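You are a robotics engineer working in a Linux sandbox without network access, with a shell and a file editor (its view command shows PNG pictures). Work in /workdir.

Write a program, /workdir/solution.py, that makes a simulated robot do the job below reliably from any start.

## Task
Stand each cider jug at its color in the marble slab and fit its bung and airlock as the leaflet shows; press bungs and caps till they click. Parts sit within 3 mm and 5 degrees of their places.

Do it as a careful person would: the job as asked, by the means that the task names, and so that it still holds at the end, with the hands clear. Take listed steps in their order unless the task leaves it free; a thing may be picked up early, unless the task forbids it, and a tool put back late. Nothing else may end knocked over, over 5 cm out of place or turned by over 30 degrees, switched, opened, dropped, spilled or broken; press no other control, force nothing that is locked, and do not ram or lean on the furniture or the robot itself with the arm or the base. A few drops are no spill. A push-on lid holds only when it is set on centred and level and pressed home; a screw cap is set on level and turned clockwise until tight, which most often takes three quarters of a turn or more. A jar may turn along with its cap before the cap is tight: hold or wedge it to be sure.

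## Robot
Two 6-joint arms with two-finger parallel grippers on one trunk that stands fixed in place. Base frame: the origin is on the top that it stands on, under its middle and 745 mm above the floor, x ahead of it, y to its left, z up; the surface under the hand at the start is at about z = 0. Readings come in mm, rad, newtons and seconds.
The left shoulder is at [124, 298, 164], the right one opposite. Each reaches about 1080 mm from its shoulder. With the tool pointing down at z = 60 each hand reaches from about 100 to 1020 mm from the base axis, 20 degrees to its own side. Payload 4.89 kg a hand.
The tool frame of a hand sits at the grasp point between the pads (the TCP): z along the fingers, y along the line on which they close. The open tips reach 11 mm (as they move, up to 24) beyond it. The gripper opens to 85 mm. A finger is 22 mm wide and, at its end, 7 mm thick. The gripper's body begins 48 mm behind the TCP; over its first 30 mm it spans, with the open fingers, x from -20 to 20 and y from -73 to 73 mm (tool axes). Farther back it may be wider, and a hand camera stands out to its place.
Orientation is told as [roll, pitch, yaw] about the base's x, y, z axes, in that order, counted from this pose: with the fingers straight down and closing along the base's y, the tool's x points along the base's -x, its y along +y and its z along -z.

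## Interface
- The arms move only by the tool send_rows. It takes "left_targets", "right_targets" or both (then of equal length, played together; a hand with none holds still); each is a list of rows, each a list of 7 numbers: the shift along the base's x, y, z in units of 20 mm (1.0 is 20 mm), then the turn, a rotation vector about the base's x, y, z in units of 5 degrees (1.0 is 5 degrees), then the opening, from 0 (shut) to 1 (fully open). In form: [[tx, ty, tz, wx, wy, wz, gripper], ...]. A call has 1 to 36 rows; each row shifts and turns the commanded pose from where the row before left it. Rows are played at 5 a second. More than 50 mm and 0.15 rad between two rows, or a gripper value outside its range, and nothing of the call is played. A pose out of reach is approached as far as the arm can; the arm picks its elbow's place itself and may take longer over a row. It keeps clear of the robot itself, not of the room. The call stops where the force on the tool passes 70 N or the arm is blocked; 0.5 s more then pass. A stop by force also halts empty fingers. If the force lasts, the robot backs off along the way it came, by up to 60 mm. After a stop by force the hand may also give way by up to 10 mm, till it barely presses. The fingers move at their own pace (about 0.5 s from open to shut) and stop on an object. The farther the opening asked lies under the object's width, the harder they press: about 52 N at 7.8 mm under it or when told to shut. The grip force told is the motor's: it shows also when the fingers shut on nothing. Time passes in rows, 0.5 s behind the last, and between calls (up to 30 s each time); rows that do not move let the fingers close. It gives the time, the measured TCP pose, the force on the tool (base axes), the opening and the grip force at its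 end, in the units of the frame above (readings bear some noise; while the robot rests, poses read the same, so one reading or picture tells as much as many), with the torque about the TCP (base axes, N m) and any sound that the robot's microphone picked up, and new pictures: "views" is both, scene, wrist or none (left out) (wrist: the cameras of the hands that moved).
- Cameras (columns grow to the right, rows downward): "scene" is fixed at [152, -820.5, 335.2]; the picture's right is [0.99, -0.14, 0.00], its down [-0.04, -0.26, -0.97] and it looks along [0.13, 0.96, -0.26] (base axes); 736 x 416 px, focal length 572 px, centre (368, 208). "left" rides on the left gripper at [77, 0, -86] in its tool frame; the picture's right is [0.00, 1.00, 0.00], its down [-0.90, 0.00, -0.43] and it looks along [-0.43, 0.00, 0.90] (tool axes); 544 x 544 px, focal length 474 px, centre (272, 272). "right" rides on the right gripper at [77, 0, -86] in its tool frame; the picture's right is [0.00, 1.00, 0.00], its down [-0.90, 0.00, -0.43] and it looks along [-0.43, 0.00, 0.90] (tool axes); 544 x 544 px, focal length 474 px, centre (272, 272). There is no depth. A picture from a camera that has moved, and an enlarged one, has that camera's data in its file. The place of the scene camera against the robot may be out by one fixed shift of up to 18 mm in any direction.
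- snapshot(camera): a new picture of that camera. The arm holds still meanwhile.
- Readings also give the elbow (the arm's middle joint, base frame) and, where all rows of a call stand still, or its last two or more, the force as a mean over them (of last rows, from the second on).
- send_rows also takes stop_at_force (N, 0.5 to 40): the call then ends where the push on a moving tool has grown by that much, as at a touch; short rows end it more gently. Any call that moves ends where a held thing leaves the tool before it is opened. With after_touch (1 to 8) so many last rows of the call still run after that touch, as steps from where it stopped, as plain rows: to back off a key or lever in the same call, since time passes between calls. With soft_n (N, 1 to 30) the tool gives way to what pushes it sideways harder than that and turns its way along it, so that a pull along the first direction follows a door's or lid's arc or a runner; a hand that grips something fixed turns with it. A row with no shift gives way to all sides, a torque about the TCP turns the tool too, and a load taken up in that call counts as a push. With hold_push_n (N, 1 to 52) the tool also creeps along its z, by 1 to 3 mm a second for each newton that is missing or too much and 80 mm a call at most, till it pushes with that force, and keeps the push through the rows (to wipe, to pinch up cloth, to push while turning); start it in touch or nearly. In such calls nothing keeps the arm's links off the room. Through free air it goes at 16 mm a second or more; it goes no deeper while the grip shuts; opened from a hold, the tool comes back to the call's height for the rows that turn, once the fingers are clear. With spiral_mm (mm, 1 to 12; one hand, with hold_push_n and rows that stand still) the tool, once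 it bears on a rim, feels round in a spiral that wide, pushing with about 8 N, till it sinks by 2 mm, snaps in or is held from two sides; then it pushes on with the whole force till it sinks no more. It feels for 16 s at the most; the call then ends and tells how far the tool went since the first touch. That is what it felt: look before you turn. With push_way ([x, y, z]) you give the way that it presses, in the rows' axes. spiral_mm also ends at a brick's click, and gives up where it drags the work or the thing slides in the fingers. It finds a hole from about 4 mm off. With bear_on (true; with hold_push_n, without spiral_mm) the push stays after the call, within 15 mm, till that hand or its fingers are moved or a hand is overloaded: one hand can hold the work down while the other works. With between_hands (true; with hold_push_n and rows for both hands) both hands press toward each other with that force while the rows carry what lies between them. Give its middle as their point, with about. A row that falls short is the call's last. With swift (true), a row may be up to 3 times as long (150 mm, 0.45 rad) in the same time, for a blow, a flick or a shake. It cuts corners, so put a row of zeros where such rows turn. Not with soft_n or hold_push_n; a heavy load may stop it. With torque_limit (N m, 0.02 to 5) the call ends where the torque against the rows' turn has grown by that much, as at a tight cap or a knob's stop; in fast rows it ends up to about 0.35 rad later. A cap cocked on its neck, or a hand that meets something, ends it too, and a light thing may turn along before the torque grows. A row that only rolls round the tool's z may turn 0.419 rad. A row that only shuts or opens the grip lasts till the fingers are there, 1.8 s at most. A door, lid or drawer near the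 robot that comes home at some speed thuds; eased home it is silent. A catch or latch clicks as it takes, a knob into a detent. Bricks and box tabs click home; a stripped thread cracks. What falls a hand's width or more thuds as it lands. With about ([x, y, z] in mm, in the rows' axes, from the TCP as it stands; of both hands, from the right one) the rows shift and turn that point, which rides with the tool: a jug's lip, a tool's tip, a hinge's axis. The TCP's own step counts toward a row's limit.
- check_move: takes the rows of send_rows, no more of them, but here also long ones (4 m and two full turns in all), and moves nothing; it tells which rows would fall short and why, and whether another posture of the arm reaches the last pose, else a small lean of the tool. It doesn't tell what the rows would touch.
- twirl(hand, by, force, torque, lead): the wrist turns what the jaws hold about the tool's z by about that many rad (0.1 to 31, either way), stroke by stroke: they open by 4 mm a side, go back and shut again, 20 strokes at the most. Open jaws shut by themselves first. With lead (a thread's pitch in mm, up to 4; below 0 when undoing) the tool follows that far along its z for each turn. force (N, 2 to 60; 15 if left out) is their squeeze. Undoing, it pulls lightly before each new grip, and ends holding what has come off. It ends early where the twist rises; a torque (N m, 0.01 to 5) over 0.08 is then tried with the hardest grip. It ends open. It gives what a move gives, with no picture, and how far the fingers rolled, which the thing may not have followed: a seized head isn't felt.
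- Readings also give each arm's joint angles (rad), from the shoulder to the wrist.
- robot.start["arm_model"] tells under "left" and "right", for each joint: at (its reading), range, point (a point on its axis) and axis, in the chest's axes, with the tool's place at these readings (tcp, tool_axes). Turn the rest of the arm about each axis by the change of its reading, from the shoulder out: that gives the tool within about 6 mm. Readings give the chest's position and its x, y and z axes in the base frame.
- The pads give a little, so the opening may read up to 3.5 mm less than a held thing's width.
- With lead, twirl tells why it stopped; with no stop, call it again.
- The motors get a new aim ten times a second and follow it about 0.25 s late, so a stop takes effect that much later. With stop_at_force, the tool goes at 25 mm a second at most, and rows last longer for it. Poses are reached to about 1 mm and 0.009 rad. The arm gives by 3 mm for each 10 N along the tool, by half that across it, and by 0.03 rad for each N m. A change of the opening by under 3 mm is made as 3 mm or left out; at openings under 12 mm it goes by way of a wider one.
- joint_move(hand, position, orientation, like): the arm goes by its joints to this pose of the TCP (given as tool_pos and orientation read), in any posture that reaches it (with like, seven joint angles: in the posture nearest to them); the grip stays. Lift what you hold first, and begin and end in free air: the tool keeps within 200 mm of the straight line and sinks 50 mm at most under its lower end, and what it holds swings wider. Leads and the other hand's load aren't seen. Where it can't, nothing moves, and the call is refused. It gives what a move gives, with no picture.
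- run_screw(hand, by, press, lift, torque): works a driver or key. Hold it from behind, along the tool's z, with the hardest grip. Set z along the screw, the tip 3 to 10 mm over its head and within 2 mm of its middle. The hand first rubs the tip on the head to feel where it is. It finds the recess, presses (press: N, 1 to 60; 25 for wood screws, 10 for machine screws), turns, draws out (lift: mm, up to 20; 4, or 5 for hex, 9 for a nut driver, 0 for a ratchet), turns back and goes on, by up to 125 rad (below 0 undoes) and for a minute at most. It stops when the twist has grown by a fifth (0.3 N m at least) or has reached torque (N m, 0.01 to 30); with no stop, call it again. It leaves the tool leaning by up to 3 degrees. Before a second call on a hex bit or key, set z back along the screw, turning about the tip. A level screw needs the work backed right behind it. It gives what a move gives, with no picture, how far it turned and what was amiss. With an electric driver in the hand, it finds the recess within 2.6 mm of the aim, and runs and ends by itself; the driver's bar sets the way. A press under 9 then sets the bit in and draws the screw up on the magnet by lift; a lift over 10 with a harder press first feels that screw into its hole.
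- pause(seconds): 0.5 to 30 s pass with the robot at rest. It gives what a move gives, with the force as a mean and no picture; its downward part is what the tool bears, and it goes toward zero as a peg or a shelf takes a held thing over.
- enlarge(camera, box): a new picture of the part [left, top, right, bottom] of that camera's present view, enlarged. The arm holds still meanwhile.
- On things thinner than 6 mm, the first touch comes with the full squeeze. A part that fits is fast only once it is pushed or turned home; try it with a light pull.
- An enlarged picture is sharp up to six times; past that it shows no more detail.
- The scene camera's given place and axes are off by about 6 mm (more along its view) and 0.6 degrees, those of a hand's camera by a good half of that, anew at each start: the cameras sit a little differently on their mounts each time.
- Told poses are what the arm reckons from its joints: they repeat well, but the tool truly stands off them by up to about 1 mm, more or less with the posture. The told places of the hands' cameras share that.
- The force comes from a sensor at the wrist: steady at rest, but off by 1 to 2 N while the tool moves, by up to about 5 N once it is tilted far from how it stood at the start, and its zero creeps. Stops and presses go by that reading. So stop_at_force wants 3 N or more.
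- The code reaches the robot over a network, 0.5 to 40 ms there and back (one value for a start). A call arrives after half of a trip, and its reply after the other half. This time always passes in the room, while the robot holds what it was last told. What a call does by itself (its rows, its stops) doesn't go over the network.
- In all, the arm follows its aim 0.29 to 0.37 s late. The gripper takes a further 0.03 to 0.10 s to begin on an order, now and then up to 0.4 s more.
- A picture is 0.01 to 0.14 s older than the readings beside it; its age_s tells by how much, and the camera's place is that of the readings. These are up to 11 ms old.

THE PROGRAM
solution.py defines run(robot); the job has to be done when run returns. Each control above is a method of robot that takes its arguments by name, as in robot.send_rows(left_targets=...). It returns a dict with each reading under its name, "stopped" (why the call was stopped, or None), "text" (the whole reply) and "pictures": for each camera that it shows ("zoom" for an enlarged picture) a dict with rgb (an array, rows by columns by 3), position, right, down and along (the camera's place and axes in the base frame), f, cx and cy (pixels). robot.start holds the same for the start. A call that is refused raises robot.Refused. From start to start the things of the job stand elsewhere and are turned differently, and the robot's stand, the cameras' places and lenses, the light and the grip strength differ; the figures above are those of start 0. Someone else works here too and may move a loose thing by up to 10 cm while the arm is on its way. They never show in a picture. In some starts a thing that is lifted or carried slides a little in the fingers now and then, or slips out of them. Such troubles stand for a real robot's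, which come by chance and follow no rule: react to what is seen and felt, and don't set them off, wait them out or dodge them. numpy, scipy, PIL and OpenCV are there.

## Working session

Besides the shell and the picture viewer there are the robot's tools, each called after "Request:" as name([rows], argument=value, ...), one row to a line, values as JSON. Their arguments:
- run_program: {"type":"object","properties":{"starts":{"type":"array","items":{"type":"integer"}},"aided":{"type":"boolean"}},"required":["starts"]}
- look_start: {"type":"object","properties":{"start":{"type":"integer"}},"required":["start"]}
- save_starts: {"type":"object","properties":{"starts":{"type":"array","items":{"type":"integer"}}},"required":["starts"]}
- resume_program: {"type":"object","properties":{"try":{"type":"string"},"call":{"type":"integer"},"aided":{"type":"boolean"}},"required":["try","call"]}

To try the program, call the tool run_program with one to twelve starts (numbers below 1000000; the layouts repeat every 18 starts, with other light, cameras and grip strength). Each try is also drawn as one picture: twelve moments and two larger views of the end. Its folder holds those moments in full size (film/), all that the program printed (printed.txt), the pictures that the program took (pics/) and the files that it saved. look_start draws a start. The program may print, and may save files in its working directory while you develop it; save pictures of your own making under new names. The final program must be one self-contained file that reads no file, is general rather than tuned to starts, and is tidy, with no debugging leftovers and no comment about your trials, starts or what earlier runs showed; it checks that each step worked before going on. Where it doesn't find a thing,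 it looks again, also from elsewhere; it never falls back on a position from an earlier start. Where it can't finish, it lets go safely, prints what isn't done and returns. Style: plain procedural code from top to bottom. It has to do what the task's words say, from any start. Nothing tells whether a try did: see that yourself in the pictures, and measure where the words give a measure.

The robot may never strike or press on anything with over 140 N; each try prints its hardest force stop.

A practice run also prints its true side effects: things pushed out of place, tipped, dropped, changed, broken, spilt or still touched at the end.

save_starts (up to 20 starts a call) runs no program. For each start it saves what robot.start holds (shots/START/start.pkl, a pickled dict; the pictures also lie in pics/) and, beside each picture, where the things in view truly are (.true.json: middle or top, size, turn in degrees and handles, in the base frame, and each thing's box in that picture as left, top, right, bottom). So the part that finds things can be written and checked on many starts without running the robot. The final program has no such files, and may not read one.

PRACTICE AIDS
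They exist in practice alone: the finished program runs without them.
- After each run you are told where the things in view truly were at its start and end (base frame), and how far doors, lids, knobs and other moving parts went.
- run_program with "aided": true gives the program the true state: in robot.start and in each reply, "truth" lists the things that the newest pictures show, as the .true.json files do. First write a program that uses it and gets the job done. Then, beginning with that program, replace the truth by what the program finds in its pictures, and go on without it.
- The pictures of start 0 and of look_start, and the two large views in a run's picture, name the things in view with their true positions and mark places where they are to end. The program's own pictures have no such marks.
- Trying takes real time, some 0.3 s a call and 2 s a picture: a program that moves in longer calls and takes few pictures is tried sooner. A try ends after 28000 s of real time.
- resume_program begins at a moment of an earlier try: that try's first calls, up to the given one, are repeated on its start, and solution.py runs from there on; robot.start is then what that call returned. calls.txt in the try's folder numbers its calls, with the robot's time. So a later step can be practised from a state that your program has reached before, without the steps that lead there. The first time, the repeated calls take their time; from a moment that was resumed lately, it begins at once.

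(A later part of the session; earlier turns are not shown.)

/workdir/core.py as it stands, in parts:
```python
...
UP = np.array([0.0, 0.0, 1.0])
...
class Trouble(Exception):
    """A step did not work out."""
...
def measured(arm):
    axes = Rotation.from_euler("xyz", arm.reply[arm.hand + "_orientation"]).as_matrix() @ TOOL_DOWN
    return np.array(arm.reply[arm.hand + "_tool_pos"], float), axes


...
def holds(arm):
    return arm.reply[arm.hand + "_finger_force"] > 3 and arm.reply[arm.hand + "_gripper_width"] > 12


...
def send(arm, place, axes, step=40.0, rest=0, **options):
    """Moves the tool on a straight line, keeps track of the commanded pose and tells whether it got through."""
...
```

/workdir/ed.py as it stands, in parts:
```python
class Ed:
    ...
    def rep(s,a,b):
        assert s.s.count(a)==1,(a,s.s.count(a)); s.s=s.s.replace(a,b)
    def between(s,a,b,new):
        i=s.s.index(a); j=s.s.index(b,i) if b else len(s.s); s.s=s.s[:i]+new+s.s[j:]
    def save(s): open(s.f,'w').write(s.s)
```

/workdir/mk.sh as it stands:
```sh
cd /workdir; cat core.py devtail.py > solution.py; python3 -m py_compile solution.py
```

```bash
cd /workdir && sed -n 330,900p core.py
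```

```text
def make_row(shift, turn, opening):
    return [*map(float, shift / 20), *map(float, np.degrees(turn) / 5), float(np.clip(opening / FULL_OPENING, 0, 1))]


def send(arm, place, axes, step=40.0, rest=0, **options):
    """Moves the tool on a straight line, keeps track of the commanded pose and tells whether it got through."""
    shift, turn = place - arm.place, Rotation.from_matrix(axes @ arm.axes.T).as_rotvec()
    count = int(max(1, np.ceil(np.linalg.norm(shift) / step), np.ceil(np.linalg.norm(turn) / 0.14)))
    rows = [make_row(shift / count, turn / count, arm.opening)] * count + [make_row(0 * shift, 0 * turn, arm.opening)] * rest
    for first in range(0, len(rows), 36):
        arm.reply = arm.robot.send_rows(**{arm.hand + "_targets": rows[first:first + 36]}, views="none", **options)
        arm.clicked = arm.clicked or any(line.startswith("heard") and ("snap" in line or "click" in line)
                                         for line in arm.reply["text"].splitlines())
        if arm.reply["stopped"]:
            break
    reached, reached_axes = measured(arm)
    if not arm.reply["stopped"]:
        free = not options and np.linalg.norm(reached - place) < 3 and abs(push_felt(arm)) < 10
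        arm.place, arm.axes = place + (0.25 * (reached - place) if free else 0), axes
    elif "measured" in arm.reply["stopped"]:
        arm.place, arm.axes = reached, reached_axes
    else:
        share = np.clip((reached - arm.place) @ shift / max(shift @ shift, 1e-9), -20, 1)
        arm.place = arm.place + share * shift
        arm.axes = Rotation.from_rotvec(max(share, 0) * turn).as_matrix() @ arm.axes
    return not arm.reply["stopped"]


def move(arm, place, axes=None, step=40.0):
    """A move through free air."""
    through = send(arm, place, arm.axes if axes is None else axes, step)
    if arm.taken and not holds(arm):
        raise Trouble("it slipped out of the fingers")
    if not through or np.linalg.norm(measured(arm)[0] - place) > 6:
        raise Trouble("the arm did not get through")


def set_fingers(arm, opening):
    arm.opening = opening
    send(arm, arm.place, arm.axes, rest=2)


def travel(arm, place, axes):
    """Goes straight up to the travelling height and then over a place."""
    if abs(arm.place[2] - TRAVEL) > 3:
        move(arm, at_height(arm.place, TRAVEL), step=30)
    move(arm, at_height(place, TRAVEL), axes, step=30 if arm.taken else 45)


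def in_reach(arm, poses):
    rows, place, axes = [], arm.place, arm.axes
    for next_place, next_axes in poses:
        rows.append(make_row(next_place - place, Rotation.from_matrix(next_axes @ axes.T).as_rotvec(), arm.opening))
        place, axes = next_place, next_axes
    return "every row is in reach" in arm.robot.check_move(**{arm.hand + "_targets": rows})["text"]


def park(arm):
    travel(arm, [330, 520 * SIDES[arm.hand]], tool_axes(0))


# ---------------------------------------------------------------- looking

def look(arm):
    reply = arm.robot.snapshot(camera=arm.hand)
    return make_view(reply["pictures"][arm.hand], arm.mount)


def seek(arm, name, find, near, yaw, ahead):
    """Looks for a thing from over a place, then from around it; ends with it that far ahead of the camera.

    A held part is not carried farther out, where the leaflet stands.
    """
    stand_off = (CAMERA_BEHIND - ahead) * heading(yaw)
    for around in ((0, 0), (-60, 0), (70, 0), (0, 110), (0, -110), (90, 130), (90, -130), (-70, 130), (-70, -130)):
        if arm.taken and around[0] > 0:
            continue
        spot, reach = near + [*around, 0], 140
        for _ in range(3):
            if not in_reach(arm, [(at_height(arm.place, TRAVEL), arm.axes), (at_height(spot + stand_off, TRAVEL), tool_axes(yaw))]):
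                break
            travel(arm, spot + stand_off, tool_axes(yaw))
            view = look(arm)
            found = find(view, spot, reach)
            if found is None:
                break
            if apart(found["top"], spot) < 25:
                return {**found, "view": view}
            spot, reach = at_height(found["top"], near[2]), 40
    raise Trouble(f"the {name} is not to be seen")


def calibrate(arm):
    """Finds the slab and, by looking at it from several sides and heights, how the camera sits on the hand."""
    in_front = np.array([310.0, 80.0, SLAB_TOP])
    slab = seek(arm, "slab", lambda view, spot, reach: find_slab(view, "blue", spot, reach), in_front, 0, CAMERA_BEHIND)
    pictures = [slab["view"]["picture"]]
    for height, yaw in ((300, -45), (210, -45), (210, 45), (210, 135), (300, 135)):
        move(arm, at_height(slab["top"], height), tool_axes(-SIDES[arm.hand] * yaw))
        pictures.append(look(arm)["picture"])
    for _ in range(2):
        views = [make_view(picture, arm.mount) for picture in pictures]
        fits = [find_slab(view, "blue", slab["top"], 20) or find_slab(view, "brown", slab["top"], 20) for view in views]
        sightings = [(picture, fit) for picture, fit in zip(pictures, fits) if fit]
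        mount, error = solve_mount(sightings) if len(sightings) >= 5 else (None, np.inf)
        if error > 1.0:
            raise Trouble("the views of the slab do not agree")
        arm.mount = mount
    arm.slab = sightings[0][1]


def survey(arm, glazes):
    """Finds the jug on this arm's side of the slab and notes where to look for the other parts of its board."""
    def find_jug(view, spot, reach):
        jugs = [(find_part(view, "jug", glaze, spot, reach), glaze) for glaze in glazes]
        return max(({**jug, "glaze": glaze} for jug, glaze in jugs if jug), key=lambda jug: jug["score"], default=None)

    beside = at_height(arm.slab["top"] + [50, 290 * SIDES[arm.hand], 0], PARTS["jug"]["stands"])
    jug = seek(arm, "jug", find_jug, beside, 0, CAMERA_BEHIND)
    arm.glaze = jug["glaze"]
    arm.last_seen = {kind: at_height(jug["top"] - [55, 45, 0], part["stands"]) for kind, part in PARTS.items()}
    arm.last_seen["jug"] = jug["top"]


def recess_offset(arm, yaw):
    """The way from the middle of a slab with this yaw to the recess for this arm's jug."""
    return RECESS * heading(yaw) * (1 if arm.glaze == "blue" else -1)


def locate_part(arm, kind):
    """Where a part stands now and which way it faces. The small parts face the way that their board does."""
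    found = seek(arm, kind, lambda view, spot, reach: find_part(view, kind, arm.glaze, spot, reach),
                 arm.last_seen[kind], 0, 50 if kind == "jug" else CAMERA_BEHIND)
    arm.last_seen[kind] = top = found["top"]
    if kind == "jug":
        return top, handle_yaw(found["view"], top, 0, 180)
    if kind == "bung":
        chamber = find_part(found["view"], "chamber", arm.glaze, at_height(top, PARTS["chamber"]["stands"]), 75)
        if chamber and abs(apart(chamber["top"], top) - 63) < 4:
            arm.last_seen["chamber"] = chamber["top"]
            arm.board_yaw = np.degrees(np.arctan2(*(top - chamber["top"])[1::-1]))
    return top, arm.board_yaw


def locate_fitted(arm, kind, yaw):
    """Where a part sits on this arm's jug in the slab."""
    found = seek(arm, kind + " in the slab", lambda view, spot, reach: find_fitted(view, kind, arm.glaze, spot, reach),
                 at_height(arm.axis, PARTS[kind]["seat"]), yaw, 35)
    arm.axis = found["top"]
    return found


def locate_seat(arm, kind, yaw):
    """Where the held part's top is to be let go."""
    if kind == "jug":
        arm.slab = seek(arm, "slab", lambda view, spot, reach: find_slab(view, arm.glaze, spot, reach),
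                        arm.slab["top"], wrap(2 * arm.slab["yaw"] + 180) / 2, 15)
        arm.axis = arm.slab["top"] + recess_offset(arm, arm.slab["yaw"])
    else:
        locate_fitted(arm, PARTS[kind]["base"], yaw)
    if kind == "float":
        return at_height(arm.axis, PARTS["chamber"]["seat"] + 1.5 + SHUT_TIPS - PARTS["float"]["grip"])
    return at_height(arm.axis, PARTS[kind]["seat"])


# ---------------------------------------------------------------- taking a part

def grasp_pose(kind, top, yaw, lean):
    """The tool's pose with its pads' ends on a part; a lean keeps the ends where they are, a little higher."""
    axes = tool_axes(yaw, lean)
    return top + UP * (PARTS[kind]["grip"] - 19 + lean / 6) - 19 * axes[:, 2], axes


def choose_grasp(arm, kind, top, facing):
    """The tool's turn against the part, and its lean, with which the arm reaches both the part and its seat.

    The fingers keep off a jug's handle, and stand askew to the row of small parts to keep off the neighbours.
    """
    if kind == "jug":
        options = [(180, 0), (0, 0)]
    else:
        options = [(twist, lean) for lean in (0, 4, 8, 12, 16, 20) for twist in (45, 135)]
    seat = at_height(arm.slab["top"] + recess_offset(arm, arm.slab["yaw"]), PARTS[kind]["seat"])
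    for twist, lean in options:
        start, axes = grasp_pose(kind, top, facing + twist, lean)
        end, end_axes = grasp_pose(kind, seat, arm.slab["yaw"] + twist, lean)
        over = (at_height(start, TRAVEL), axes)
        margin = [(start + nudge, axes) for nudge in ([-3, -3, -2], [-3, 3, -2], [0, 0, 0])]
        if in_reach(arm, [over, *margin, over, (at_height(end, TRAVEL), end_axes), (end, end_axes)]):
            return twist, lean
    raise Trouble("it is out of reach")


def grip(arm, kind, top, yaw, lean):
    """Lowers the open fingers round a part from close over it and shuts them."""
    place, axes = grasp_pose(kind, top, yaw, lean)
    move(arm, at_height(place, top[2] + 32), axes)
    if not send(arm, place, axes, stop_at_force=8) and arm.place[2] > place[2] + 2:
        raise Trouble("the fingers met something on the way down")
    set_fingers(arm, PARTS[kind]["width"] - PARTS[kind]["squeeze"])
    if not holds(arm):
        raise Trouble("the fingers shut on nothing")


def take(arm, kind):
    """Finds a part, grips it and lifts it to the travelling height. Returns the tool's twist and lean against it."""
    arm.opening = PARTS[kind]["width"] + CLEARANCE
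    top, facing = locate_part(arm, kind)
    twist, lean = choose_grasp(arm, kind, top, facing)
    place, axes = grasp_pose(kind, top, facing + twist, lean)
    travel(arm, place, axes)
    move(arm, at_height(place, max(top[2] + 50, PARTS["chamber"]["stands"] + 30)))
    view = look(arm)
    close = fit_standing(view, kind, top)
    if close["support"] < 0.45 or apart(close["top"], top) > 10:
        raise Trouble("it is no longer where it was seen")
    arm.last_seen[kind] = top = close["top"]
    if kind == "jug" and twist:
        facing = handle_yaw(view, top, facing, 8)
    grip(arm, kind, top, facing + twist, lean)
    arm.taken = (arm.place, arm.axes)
    move(arm, arm.place + 45 * UP, step=15)
    move(arm, at_height(arm.place, TRAVEL), step=30)
    return twist, lean


def let_go(arm):
    arm.taken = None
    set_fingers(arm, arm.reply[arm.hand + "_gripper_width"] + CLEARANCE)
    move(arm, arm.place + 38 * UP, step=20)


# ---------------------------------------------------------------- fitting a part

def measure_hold(arm, kind, yaw, twist, lean):
    """Sees how the part now sits in the fingers.

    Returns the tool's axes that make it face right, and the way from the TCP to its top then.
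    """
    view = look(arm)
    place = measured(arm)[0]
    expected = place - grasp_pose(kind, np.zeros(3), yaw, lean)[0]
    across = heading(yaw + 90)
    give = 1 - arm.reply[arm.hand + "_gripper_width"] / 32.6 if kind == "bung" else 0
    fits = [fit_part(view, kind, expected + rise * UP, (2, 2, 2), 8, np.eye(3) - give * np.outer(across, across))
            for rise in (0, -3, 3, -6, 6, -9)]
    fit = max(fits, key=lambda fit: fit["support"])
    if fit["support"] < 0.35:
        return tool_axes(yaw, lean), expected - place
    swing = wrap(handle_yaw(view, fit["top"], yaw - twist, 30) - yaw + twist) if kind == "jug" and twist else 0.0
    return tool_axes(yaw - swing, lean), turned(-swing) @ (fit["top"] - place)


def withdraw(arm, place):
    """Draws the held part back to a place, unless a light pull shows that it is stuck and takes the jug along."""
    start = arm.place
    send(arm, start + 9 * UP, arm.axes, step=3, rest=3)
    if push_felt(arm) < arm.load - 3:
        send(arm, start, arm.axes, step=3, stop_at_force=8)
        return False
    move(arm, place, step=10)
    return True


def set_in(arm, kind, twist, lean):
    """Lowers the held part into its place with a light push, and lets go once it has gone in far enough.

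    A bung that drops in without any drag will not catch: it is turned a little and set in again.
    """
    part = PARTS[kind]
    for _ in range(5):
        seat = locate_seat(arm, kind, arm.slab["yaw"] + twist)
        yaw = arm.slab["yaw"] + twist
        clear = (part["entry"] + 14) * UP
        place, axes = grasp_pose(kind, seat, yaw, lean)
        travel(arm, place, axes)
        move(arm, place + clear, step=25)
        axes, to_top = measure_hold(arm, kind, yaw, twist, lean)
        place = at_height(seat - to_top, place[2]) if kind == "float" else seat - to_top
        send(arm, place + clear - 6 * UP, axes, rest=2)
        arm.clicked, arm.load = False, push_felt(arm)
        send(arm, place - (0 if kind == "float" else 4) * UP, axes, step=3, stop_at_force=9 if kind == "bung" else 6)
        if not holds(arm):
            raise Trouble("it slipped out of the fingers")
        proud = measured(arm)[0][2] - place[2]
        loose = kind == "bung" and proud < 3 and not arm.clicked
        if (proud < part["proud"] and not loose) or not withdraw(arm, place + clear):
            let_go(arm)
            return
        if loose:
            twist += 30 if twist < 90 else -30
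    raise Trouble("it does not go in")


def place_part(arm, kind):
    """Takes a part to its place and sees that it sits there. A bung or cap still stands proud, to be pressed."""
    set_in(arm, kind, *take(arm, kind))
    if kind in ("bung", "cap"):
        return
    found = locate_fitted(arm, kind, arm.slab["yaw"] + (180 if kind == "jug" else 45))
    seen = fit_standing(found["view"], kind, found["top"])
    if seen["top"][2] > PARTS[kind]["seat"] + 6:
        arm.last_seen[kind] = seen["top"]
        raise Trouble("it sits too high")


def press_home(arm, kind):
    """Presses on a bung or cap with the shut finger tips, harder step by step, till it clicks."""
    if arm.clicked:
        return
    if arm.place[2] > TRAVEL - 3:
        locate_fitted(arm, kind, arm.slab["yaw"] + 45)
    home = at_height(arm.axis, PARTS[kind]["seat"] + SHUT_TIPS)
    axes = tool_axes(arm.slab["yaw"] + 45)
    move(arm, home + 35 * UP, axes)
    set_fingers(arm, 0)
    if send(arm, home - 5 * UP, axes, step=3, stop_at_force=5):
        raise Trouble("it is not there to be pressed")
    for _ in range(20):
        if not send(arm, arm.place - 2.5 * UP, axes) or arm.clicked or push_felt(arm) > 62:
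            break
    move(arm, home + 35 * UP, step=20)
    if not arm.clicked:
        raise Trouble("it did not click")


def align_handle(arm, kind):
    """Sees that the jug's handle points to the blue end, and turns the jug in its recess where it does not."""
    arm.opening = PARTS["jug"]["width"] + CLEARANCE
    for _ in range(3):
        found = locate_fitted(arm, kind, arm.slab["yaw"] + 180)
        lip = at_height(found["top"], PARTS["jug"]["seat"])
        slabs = [fit_slab(found["view"], at_height(lip, SLAB_TOP) - recess_offset(arm, yaw), yaw)
                 for yaw in arm.slab["yaw"] + np.arange(-30, 31, 5)]
        slab = max(slabs, key=lambda fit: fit["support"])
        if slab["support"] > 0.4:
            arm.slab = slab
        facing = handle_yaw(found["view"], lip, arm.slab["yaw"], 40)
        if abs(wrap(facing - arm.slab["yaw"])) < 2.8:
            return
        travel(arm, lip, tool_axes(facing + 180))
        grip(arm, "jug", lip, facing + 180, 0)
        send(arm, arm.place, tool_axes(arm.slab["yaw"] + 180), rest=2)
        let_go(arm)
    raise Trouble("the handle points the wrong way")


# ---------------------------------------------------------------- the job

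def back_off(arm):
    """Ends an attempt safely: a part that is being carried goes back to where it was taken from."""
    taken, arm.taken = arm.taken, None
    if taken and holds(arm):
        place, axes = taken
        send(arm, at_height(arm.place, TRAVEL), arm.axes, step=25)
        send(arm, at_height(place, TRAVEL), axes, step=30)
        send(arm, place + 45 * UP, axes, step=25)
        send(arm, place - 8 * UP, axes, step=3, stop_at_force=6)
    if holds(arm):
        set_fingers(arm, arm.reply[arm.hand + "_gripper_width"] + CLEARANCE)
    send(arm, at_height(arm.place, TRAVEL), arm.axes, step=25)


def attempt(arm, step, *details):
    """Does a step, trying afresh where it goes wrong. Tells whether it worked."""
    for _ in range(ATTEMPTS):
        try:
            step(arm, *details)
            return True
        except (Trouble, arm.robot.Refused) as trouble:
            print(f"{arm.hand} arm, {step.__name__.replace('_', ' ')}", *details, "-", trouble)
            back_off(arm)
    return False


def make_arm(robot, hand):
    arm = SimpleNamespace(robot=robot, hand=hand, reply=robot.start, opening=FULL_OPENING, mount=np.zeros(6),
                          taken=None, clicked=False, load=0.0, glaze=None, board_yaw=-90.0, done=[])
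    arm.place, arm.axes = measured(arm)
    return arm


def run(robot):
    arms = [make_arm(robot, hand) for hand in SIDES]
    for arm in arms:
        attempt(arm, park)
    for arm in arms:
        if attempt(arm, calibrate):
            attempt(arm, survey, [glaze for glaze in GLAZES if all(glaze != other.glaze for other in arms)])
        attempt(arm, park)
    for number, kind in enumerate(PARTS):
        steps = [place_part] + [press_home] * (kind in ("bung", "cap")) + [align_handle] * (kind in ("jug", "bung"))
        for arm in arms:
            if arm.glaze and len(arm.done) == number:
                if all(attempt(arm, step, kind) for step in steps):
                    arm.done.append(kind)
                attempt(arm, park)
    missing = [f"{glaze} {kind}" for glaze in GLAZES for kind in PARTS
               if not any(arm.glaze == glaze and kind in arm.done for arm in arms)]
    print("Not done: " + ", ".join(missing) if missing else "Both jugs stand in the slab with bungs and airlocks fitted.")
```

```bash
cd /workdir && cat devtail.py rep.py ed.py v1.py ld.py; ls runs | tail -20
```

```text
# ================= DEV HARNESS (logging only) =================
import pickle as _pickle, sys as _sys, time as _time
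_F=open('out.txt','w'); _LOG=[]; _T={'t':0,'truth':[],'kind':'','pics':0}
def _say(*a): print(f"[{_T['t']:.0f}]",*a,file=_F,flush=True)
def _r(x): return np.round(np.asarray(x,float),1).tolist()
_NM={'jug':'stoneware','bung':'bung','chamber':'chamber','float':'float','cap':'airlock cap','slab':'slab'}
def _true(kind,near):
    c=[t for t in _T['truth'] if _NM[kind] in t['name']]
    if not c: return None,None
    t=min(c,key=lambda t:apart(t['centre'],near))
    return np.array([*t['centre'][:2],t['foot_top_z'][1]])-(heading(t['yaw']) if kind=='jug' else 0),t
def _cmp(kind,top):
    p,t=_true(kind,top)
    return '' if t is None else f"err {_r(top-p)} tyaw {t['yaw']} tilt {t['tilt']}"
class _Robot:
    def __init__(s,r): s.r=r; s.start=r.start; s.Refused=r.Refused
    def __getattr__(s,n):
        def f(**k):
            r=getattr(s.r,n)(**k)
            _T['t']=r.get('t',_T['t']); _T['truth']=r.get('truth',_T['truth']); _T['calls']=_T.get('calls',0)+1
            if n=='send_rows':
                ex=[l[:100] for l in r['text'].split('\n') if not l.startswith(('left_','right_','chest','t:','head pan','left joints','right joints','stops so far')) and 'as much as was asked' not in l]
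                if ex: _say('   !!',ex)
            if r.get('pictures'):
                st=[f.f_code.co_name for f in _frames()]
                for h,p in r['pictures'].items():
                    _LOG.append({**{a:b for a,b in r.items() if a!='pictures'},**({a:b for a,b in _T['arms'][h].reply.items() if a.startswith(h)} if h in _T.get('arms',{}) else {}),'hand':h,'tag':_T['kind']+' '+'/'.join({'place_part':'check_fitted'}.get(x,x) for x in st[::-1] if (x!='place_part' or not {'take','set_in'}&set(st)) and x in('calibrate','survey','locate_part','take','locate_seat','measure_hold','place_part','press_home','align_handle')),'call':_T['calls'],'mount':_T.get('arms',{}).get(h) and _T['arms'][h].mount,'pictures':{h:{**p,'rgb':cv2.imencode('.jpg',p['rgb'],[1,97,cv2.IMWRITE_JPEG_SAMPLING_FACTOR,cv2.IMWRITE_JPEG_SAMPLING_FACTOR_444])[1]}}})
            return r
        return f
def _frames():
    f=_sys._getframe()
    while f: yield f; f=f.f_back
def _wrap(name,after):
    fn=globals()[name]
    def w(*a,**k):
        out=fn(*a,**k); after(out,*a); return out
    w.__name__=name
    globals()[name]=w
_wrap('make_arm',lambda o,*a:_T.setdefault('arms',{}).update({o.hand:o}))
_wrap('solve_mount',lambda o,*a:_say('mount',_r(o[0][:3]),np.degrees(o[0][3:]).round(2),round(o[1],2),len(a[0])))
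_wrap('seek',lambda o,arm,name,*a:_say(f'#{len(_LOG)-1} seek',name,_r(o['top']),'sup %.2f'%o['support'],_cmp(name.split()[0],o['top']),round(o.get('yaw',0),1) or ''))
_wrap('choose_grasp',lambda o,arm,kind,top,facing:_say('grasp',o,'facing %.1f'%facing))
_wrap('handle_yaw',lambda o,v,top,*a:_say('handle %.1f'%o,_cmp('jug',top)))
def _hold(o,arm,kind,yaw,twist,lean):
    p=measured(arm)[0]; n=-grasp_pose(kind,np.zeros(3),yaw,lean)[0]
    _say(f'#{len(_LOG)-1} hold: slide',_r((o[1]-n)@turned(yaw)),'turn',_r(Rotation.from_matrix(o[0]@tool_axes(yaw,lean).T).as_rotvec(degrees=True)),'sup %.2f'%_T['sup'],'w',arm.reply[arm.hand+'_gripper_width'],_cmp(kind,p+o[1]))
_wrap('measure_hold',_hold)
_wrap('fit_part',lambda o,*a:_T.update(sup=max(o['support'],_T.get('sup',0))))
_wrap('look',lambda o,*a:_T.update(sup=0))
def _sf(o,view,kind,top):
    if _sys._getframe(2).f_code.co_name in('take','place_part'): _say(f'#{len(_LOG)-1} close',_r(o['top']-top),'sup %.2f'%o['support'],_cmp(kind,o['top']))
_wrap('fit_standing',_sf)
_send=send
def send(arm,place,axes,step=40.0,rest=0,**o):
    out=_send(arm,place,axes,step,rest,**o); r=arm.reply; h=arm.hand
    if o.get('stop_at_force') and (not out or o['stop_at_force']!=8): _say('  guard',o['stop_at_force'],'through' if out else 'stopped','off',_r(measured(arm)[0]-place),'F',r[h+'_ft_force'])
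    if _sys._getframe(1).f_code.co_name=='press_home' and not o:
        _T['F']=_T.get('F',[])+[round(push_felt(arm))]
        if arm.clicked or not out: _say('  press',_T.pop('F'),'z',r[h+'_tool_pos'][2],arm.clicked)
    return out
_attempt=attempt
def attempt(arm,step,*a):
    if step.__name__=='place_part': _T['kind']=a[0]; _say('=====',arm.hand,a[0],'call',_T.get('calls'))
    return _attempt(arm,step,*a)
_wrap('withdraw',lambda o,arm,*a:_say('WITHDRAW',o))
_wrap('align_handle',lambda o,arm,*a:_say('slab yaw %.1f sup %.2f'%(arm.slab['yaw'],arm.slab['support'])))
_print=print
def print(*a,**k):
    if not k: _say('PRINT',*a)
    _print(*a,**k)
_run=run
def run(robot):
    try: _run(_Robot(robot))
    finally: _pickle.dump(_LOG,open('log.pkl','wb'))
import sys,glob,re
for d in sorted(sum([glob.glob('runs/'+a+'*') for a in sys.argv[1:]],[])):
    T=open(d+'/out.txt').read().split('\n'); print('##',d[5:]); ctx=''
    for l in T:
        if '=====' in l: ctx=' '.join(l.split()[2:4])
        m=re.search(r'sup ([\d.]+)',l); odd=False
        if m and float(m.group(1))<(0.5 if 'slab yaw' not in l else 0.55): odd=True
        m=re.search(r'slide \[(.*?)\] turn \[(.*?)\]',l)
        if m and (max(abs(float(x)) for x in m.group(1).split(','))>2.5 or abs(float(m.group(2).split(',')[2]))>2): odd=True
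        m=re.search(r'err \[(.*?)\]',l)
        if m and max(abs(float(x)) for x in m.group(1).split(','))>2.6 and 'seek slab' not in l: odd=True
        m=re.search(r'tilt (\d+)',l)
        if m and int(m.group(1))>1: odd=True
        if 'PRINT' in l and 'Both' not in l or 'WITHDRAW' in l or '!!' in l and not l.endswith("['heard: snap']"): odd=True
        if odd: print(ctx,l[:170])
    print('  peak',[max(eval(m)) for m in re.findall(r'press (\[.*?\])','\n'.join(T))],'handles',len(re.findall('\] handle','\n'.join(T))))
class Ed:
    def __init__(s,f='core.py'): s.f=f; s.s=open(f).read()
    def rep(s,a,b):
        assert s.s.count(a)==1,(a,s.s.count(a)); s.s=s.s.replace(a,b)
    def between(s,a,b,new):
        i=s.s.index(a); j=s.s.index(b,i) if b else len(s.s); s.s=s.s[:i]+new+s.s[j:]
    def save(s): open(s.f,'w').write(s.s)
import sys
from ld import *
L=load(sys.argv[1]); idx=[int(x) for x in sys.argv[2:]]
sheet([list(L[i]['pictures'].values())[0]['rgb'] for i in idx],'/tmp/s.png',min(3,len(idx)),1.0 if len(idx)<4 else 0.8,[f"{i} {L[i]['tag']}" for i in idx])
import pickle,cv2,numpy as np
def load(run):
    L=pickle.load(open(f'/workdir/runs/{run}/log.pkl','rb'))
    for r in L:
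        for p in r['pictures'].values(): p['rgb']=cv2.imdecode(p['rgb'],1)
    return L
def sheet(ims,out,cols=4,scale=1.0,labels=None):
    ims=[cv2.resize(i,None,fx=scale,fy=scale,interpolation=cv2.INTER_AREA) if scale!=1 else i.copy() for i in ims]
    h=max(i.shape[0] for i in ims); w=max(i.shape[1] for i in ims)
    M=np.zeros((h*((len(ims)+cols-1)//cols),w*cols,3),np.uint8)
    for k,i in enumerate(ims):
        if i.ndim==2: i=np.dstack([i]*3)
        i=np.ascontiguousarray(i)
        if labels: cv2.putText(i,str(labels[k]),(3,12),0,0.42,(0,255,0),1)
        M[k//cols*h:k//cols*h+i.shape[0],k%cols*w:k%cols*w+i.shape[1]]=i
    cv2.imwrite(out,M[:,:,::-1])
017_start11
017_start12
017_start3
017_start4
017_start8
018_start10
019_start10
020_start10
021_start10
022_start11
022_start13
022_start14
022_start15
022_start16
022_start17
022_start3
022_start4
023_start14
024_start16
025_start11
```

View /workdir/start0/pics/000_scene.png

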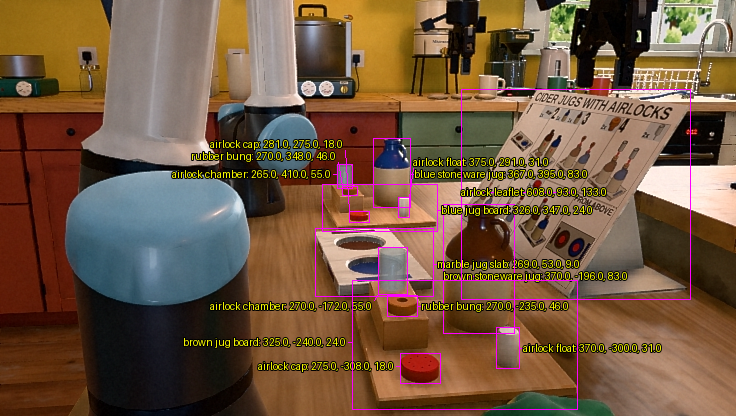

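```bash
cd /workdir && python3 rep.py 022 | cut -c1-190; ls runs/022_start16; cat exp_tail.py | head -60
```

```text
## 022_start11
left bung [145]    !! ['stopped in row 3 (left hand): the held thing left the tool; the commanded pose is now the measured o']
left bung [147]    !! ['stopped in row 3 (left hand): the held thing left the tool; the commanded pose is now the measured o']
left bung [147] PRINT left arm, place part bung - it slipped out of the fingers
right bung [210]    !! ['stopped in row 3 (right hand): the held thing left the tool; the commanded pose is now the measured ']
  peak [25, 31, 15, 17] handles 10
## 022_start13
left jug [80] #21 hold: slide [0.1, -0.1, -4.8] turn [0.0, 0.0, -0.5] sup 0.73 w 33.8 err [0.6, -0.9, 0.3] tyaw -82.0 tilt 0
right jug [118] #27 hold: slide [0.1, 0.4, -5.9] turn [0.0, 0.0, -1.0] sup 0.77 w 33.8 err [-0.3, 0.1, 0.0] tyaw -81.0 tilt 0
left bung [178] slab yaw -82.8 sup 0.54
left float [314]    !! ['stopped in row 4 (left hand): the held thing left the tool; the commanded pose is now the measured o']
left float [314] PRINT left arm, place part float - it slipped out of the fingers
right cap [434]    !! ['stopped in row 4 (right hand): the held thing left the tool; the commanded pose is now the measured ']
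right cap [434] PRINT right arm, place part cap - it slipped out of the fingers
  peak [22, 32, 14, 27] handles 10
## 022_start14
right bung [184]    !! ['stopped in row 3 (right hand): the held thing left the tool; the commanded pose is now the measured ']
right chamber [264] PRINT right arm, place part chamber - it slipped out of the fingers
right chamber [268]    !! ['heard: thud']
  peak [23, 23, 25, 27] handles 10
## 022_start15
right jug [114] #27 hold: slide [-0.6, -0.1, -1.2] turn [0.0, 0.0, 5.0] sup 0.80 w 33.5 err [-0.7, -0.8, 0.5] tyaw -70.0 tilt 0
left cap [369] PRINT left arm, place part cap - the fingers shut on nothing
right cap [434] #77 hold: slide [-0.6, 0.1, 7.2] turn [0.0, 0.0, 0.0] sup 0.88 w 38.8 err [-1.0, 0.2, -0.8] tyaw -66.0 tilt 1
  peak [41, 41, 28, 14] handles 10
## 022_start16
right jug [116] #27 hold: slide [-0.5, 0.2, -4.2] turn [0.0, 0.0, 2.5] sup 0.73 w 34.1 err [-0.9, -0.4, 0.1] tyaw -60.0 tilt 0
left bung [142]    !! ['stopped in row 3 (left hand): the held thing left the tool; the commanded pose is now the measured o']
left bung [144]    !! ['stopped in row 3 (left hand): the held thing left the tool; the commanded pose is now the measured o']
left bung [144] PRINT left arm, place part bung - it slipped out of the fingers
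right bung [208]    !! ['stopped in row 3 (right hand): the held thing left the tool; the commanded pose is now the measured ']
right float [362]    !! ['heard: thud', 'stopped in row 4 (right hand): the held thing left the tool; the commanded pose is now the measured ']
right float [362] PRINT right arm, place part float - it slipped out of the fingers
right float [380] PRINT right arm, place part float - the float is not to be seen
right float [397] PRINT right arm, place part float - the float is not to be seen
right float [414] PRINT right arm, place part float - the float is not to be seen
left cap [460] PRINT Not done: brown float, brown cap
  peak [25, 18, 26] handles 10
## 022_start17
  peak [34, 25, 21, 24] handles 10
## 022_start3
left jug [74] #18 hold: slide [-1.2, -0.7, -2.4] turn [0.0, 0.0, 4.5] sup 0.61 w 33.9 err [0.8, -0.6, -0.1] tyaw -83.0 tilt 0
left jug [80] WITHDRAW True
left jug [89] #20 hold: slide [-1.7, -0.6, -1.9] turn [0.0, 0.0, 4.5] sup 0.65 w 33.9 err [0.6, -1.0, 0.1] tyaw -83.0 tilt 0
right jug [127] #26 hold: slide [-0.4, 1.2, -2.6] turn [0.0, 0.0, 0.5] sup 0.74 w 33.9 err [-1.0, -1.2, 0.5] tyaw -79.0 tilt 0
left cap [388] #67 hold: slide [-0.8, -2.6, -0.2] turn [0.0, 0.0, 0.0] sup 0.83 w 39.1 err [-2.4, -2.1, 0.0] tyaw -79.0 tilt 0
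  peak [37, 24, 26, 17] handles 11
## 022_start4
right jug [120] WITHDRAW True
right jug [130] #29 hold: slide [-0.7, 0.1, -2.6] turn [0.0, 0.0, 4.0] sup 0.84 w 34.0 err [-1.0, -0.0, 0.4] tyaw -109.0 tilt 0
left chamber [261] #47 hold: slide [0.3, 0.7, 8.1] turn [0.0, 0.0, 0.0] sup 0.80 w 32.6 err [1.2, 0.3, 0.1] tyaw -106.0 tilt 0
left float [325] #58 hold: slide [-1.5, 0.8, 3.4] turn [0.0, 0.0, 0.0] sup 0.58 w 22.1 err [0.7, 1.5, -0.1] tyaw -106.0 tilt 1
  peak [30, 41, 16, 14] handles 11
calls.txt
film
film.png
log.pkl
out.txt
pics
printed.txt
solution.py
def _exp(robot):
    _T['calls']=0
    hand='left' if robot.start['left_gripper_width']<50 and robot.start['left_finger_force']>1 else 'right'
    if robot.start['t']<200: hand='left'
    arm=make_arm(robot,hand); t0=robot.start['t']
    kind='bung' if t0<200 else 'chamber' if t0<300 else 'float'
    arm.opening=PARTS[kind]['width']-PARTS[kind]['squeeze']; p0=arm.place
    def rep(tag,pic=True):
        a=arm.reply; tr=''
        if pic:
            robot.snapshot(camera=hand); p,t=_true(kind,p0); tr=t and (t['centre'],t['yaw'],t['tilt'])
        _say(tag,a['t'],'tcp',a[hand+'_tool_pos'],'w',a[hand+'_gripper_width'],a[hand+'_finger_force'],'F',a[hand+'_ft_force'],tr)
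    rep('start',False)
    if kind=='bung':
        send(arm,arm.place,arm.axes,rest=2); rep('grip')
        for i in range(4): send(arm,arm.place,arm.axes); rep('wait')
    send(arm,arm.place+45*UP,arm.axes,step=15); rep('lift')
    for i in range(3): send(arm,arm.place,arm.axes); rep('wait')
    send(arm,at_height(arm.place,320),arm.axes,step=30); rep('up')
    for i in range(3): send(arm,arm.place,arm.axes); rep('wait')
_run=_exp/workdir/rep.py:16: SyntaxWarning: invalid escape sequence '\]'
  print('  peak',[max(eval(m)) for m in re.findall(r'press (\[.*?\])','\n'.join(T))],'handles',len(re.findall('\] handle','\n'.join(T))))
```

```bash
cd /workdir && grep -n "" runs/022_start16/calls.txt | awk -F'[: ]+' '{print}' | sed -n '255,300p' | cut -c1-150; grep -A14 "right float" runs/022_start16/out.txt | cut -c1-170
```

```text
255:255 304.8 s send_rows
256:256 306.4 s send_rows
257:257 307.5 s send_rows
258:258 307.5 s check_move
259:259 308.8 s send_rows
260:260 309.8 s send_rows
261:261 309.8 s snapshot
262:262 313.4 s send_rows
263:263 313.4 s check_move
264:264 315.1 s send_rows
265:265 315.1 s snapshot
266:266 315.2 s check_move
267:267 316.3 s send_rows
268:268 316.4 s snapshot
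269:269 316.4 s check_move
270:270 318.6 s send_rows
271:271 320.3 s send_rows
272:272 320.3 s snapshot
273:273 321.5 s send_rows
274:274 323.0 s send_rows
275:275 324.7 s send_rows
276:276 326.1 s send_rows
277:277 328.4 s send_rows
278:278 328.4 s check_move
279:279 331.1 s send_rows
280:280 331.1 s snapshot
281:281 332.3 s send_rows
282:282 333.4 s send_rows
283:283 333.5 s snapshot
284:284 334.9 s send_rows
285:285 337.8 s send_rows
286:286 339.3 s send_rows
287:287 340.4 s send_rows
288:288 340.4 s check_move
289:289 341.6 s send_rows
290:290 342.5 s send_rows
291:291 342.5 s snapshot
292:292 345.7 s send_rows
293:293 345.7 s check_move
294:294 347.9 s send_rows
295:295 347.9 s snapshot
296:296 347.9 s check_move
297:297 349.1 s send_rows
298:298 349.1 s snapshot
299:299 349.1 s check_move
300:300 351.3 s send_rows
[346] ===== right float call 292
[349] #61 seek float [363.7, -300.9, 49.0] sup 0.92 err [-0.3, 1.1, 0.0] tyaw -94.0 tilt 0 
[349] grasp (45, 0) facing -93.7
[353] #62 close [0.5, -0.9, 0.0] sup 0.93 err [0.1, 0.3, 0.0] tyaw -94.0 tilt 0
[362]    !! ['heard: thud', 'stopped in row 4 (right hand): the held thing left the tool; the commanded pose is now the measured ']
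[362] PRINT right arm, place part float - it slipped out of the fingers
[380] PRINT right arm, place part float - the float is not to be seen
[397] PRINT right arm, place part float - the float is not to be seen
[414] PRINT right arm, place part float - the float is not to be seen
[417] ===== left cap call 395
[420] #91 seek cap [256.6, 287.6, 24.0] sup 1.00 err [1.6, 1.6, -0.0] tyaw -98.0 tilt 0 
[420] grasp (45, 4) facing -96.7
[424] #92 close [-0.3, -0.7, 0.0] sup 0.94 err [1.2, 0.9, 0.0] tyaw -98.0 tilt 0
[435] #93 seek chamber in the slab [366.4, 7.0, 208.0] sup 0.88 err [1.4, 1.0, 0.0] tyaw -59.0 tilt 0 
[437] #94 hold: slide [0.4, 0.7, -0.1] turn [0.0, 0.0, 0.0] sup 0.80 w 39.1 err [1.5, 0.8, -0.2] tyaw -59.0 tilt 0
```

View /workdir/runs/022_start16/film.png

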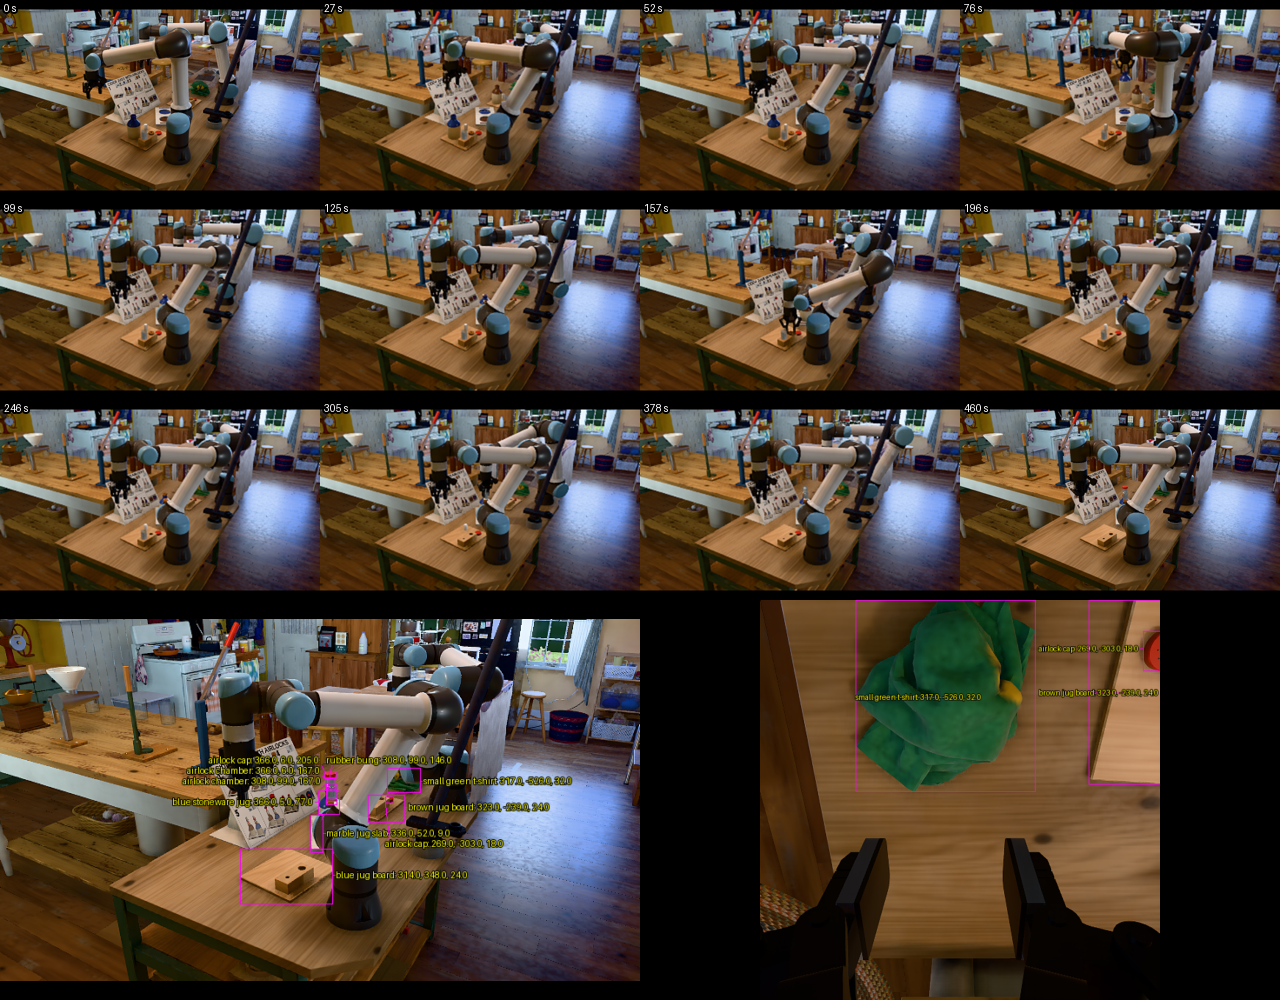

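```bash
cd /workdir && cp core.py core_022.py && python3 - <<'E'
from ed import Ed
e=Ed()
e.rep('width=33, squeeze=5, base="jug"','width=33, squeeze=11, base="jug"')
e.rep('grip=-2.2, width=34, squeeze=5','grip=-7.0, width=34, squeeze=6')
e.rep('grip=11.7, width=22, squeeze=5, base="chamber", entry=24','grip=2.7, width=22, squeeze=6, base="chamber", entry=15')
e.between('def holds(arm):','def make_row','')
e.between('def move(arm, place','def set_fingers','''def holds(arm):
    """Tells whether a part is between the fingers. The grip slackens for a moment while a part slides in it."""
    if arm.reply[arm.hand + "_finger_force"] < 8 and arm.reply[arm.hand + "_gripper_width"] > arm.opening + 1.5:
        send(arm, arm.place, arm.axes, rest=4)
    return arm.reply[arm.hand + "_finger_force"] > 3 and arm.reply[arm.hand + "_gripper_width"] > 12


def move(arm, place, axes=None, step=40.0):
    """A move through free air. It goes on after a stop for a part that has only slid in the fingers."""
    axes = arm.axes if axes is None else axes
    for _ in range(3):
        through = send(arm, place, axes, step)
        slid = not through and "left the tool" in arm.reply["stopped"]
        if arm.taken and not holds(arm):
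            raise Trouble("it slipped out of the fingers")
        if not slid:
            break
    if not through or np.linalg.norm(measured(arm)[0] - place) > 6:
        raise Trouble("the arm did not get through")


''')
e.rep('for rise in (0, -3, 3, -6, 6, -9)]','for rise in (0, -3, 3, -6, 6, -9, 9, -12, 12, -15, -18)]')
e.rep('clear = (part["entry"] + 14) * UP','clear = (part["entry"] + 22) * UP')
e.rep('send(arm, place + clear - 6 * UP, axes, rest=2)','send(arm, place + (part["entry"] + 8) * UP, axes, rest=2)')
e.save()
E
sed -i 's/"\\] handle"/r"\\] handle"/; s/re.findall(.\\] handle.,/re.findall(r"\\] handle",/' rep.py; ./mk.sh; grep -n "def set_in" -A32 core.py
```

```text
602:def set_in(arm, kind, twist, lean):
603-    """Lowers the held part into its place with a light push, and lets go once it has gone in far enough.
604-
605-    A bung that drops in without any drag will not catch: it is turned a little and set in again.
606-    """
607-    part = PARTS[kind]
608-    for _ in range(5):
609-        seat = locate_seat(arm, kind, arm.slab["yaw"] + twist)
610-        yaw = arm.slab["yaw"] + twist
611-        clear = (part["entry"] + 22) * UP
612-        place, axes = grasp_pose(kind, seat, yaw, lean)
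613-        travel(arm, place, axes)
614-        move(arm, place + clear, step=25)
615-        axes, to_top = measure_hold(arm, kind, yaw, twist, lean)
616-        place = at_height(seat - to_top, place[2]) if kind == "float" else seat - to_top
617-        send(arm, place + (part["entry"] + 8) * UP, axes, rest=2)
618-        arm.clicked, arm.load = False, push_felt(arm)
619-        send(arm, place - (0 if kind == "float" else 4) * UP, axes, step=3, stop_at_force=9 if kind == "bung" else 6)
620-        if not holds(arm):
621-            raise Trouble("it slipped out of the fingers")
622-        proud = measured(arm)[0][2] - place[2]
623-        loose = kind == "bung" and proud < 3 and not arm.clicked
624-        if (proud < part["proud"] and not loose) or not withdraw(arm, place + clear):
625-            let_go(arm)
626-            return
627-        if loose:
628-            twist += 30 if twist < 90 else -30
629-    raise Trouble("it does not go in")
630-
631-
632-def place_part(arm, kind):
633-    """Takes a part to its place and sees that it sits there. A bung or cap still stands proud, to be pressed."""
634-    set_in(arm, kind, *take(arm, kind))
```

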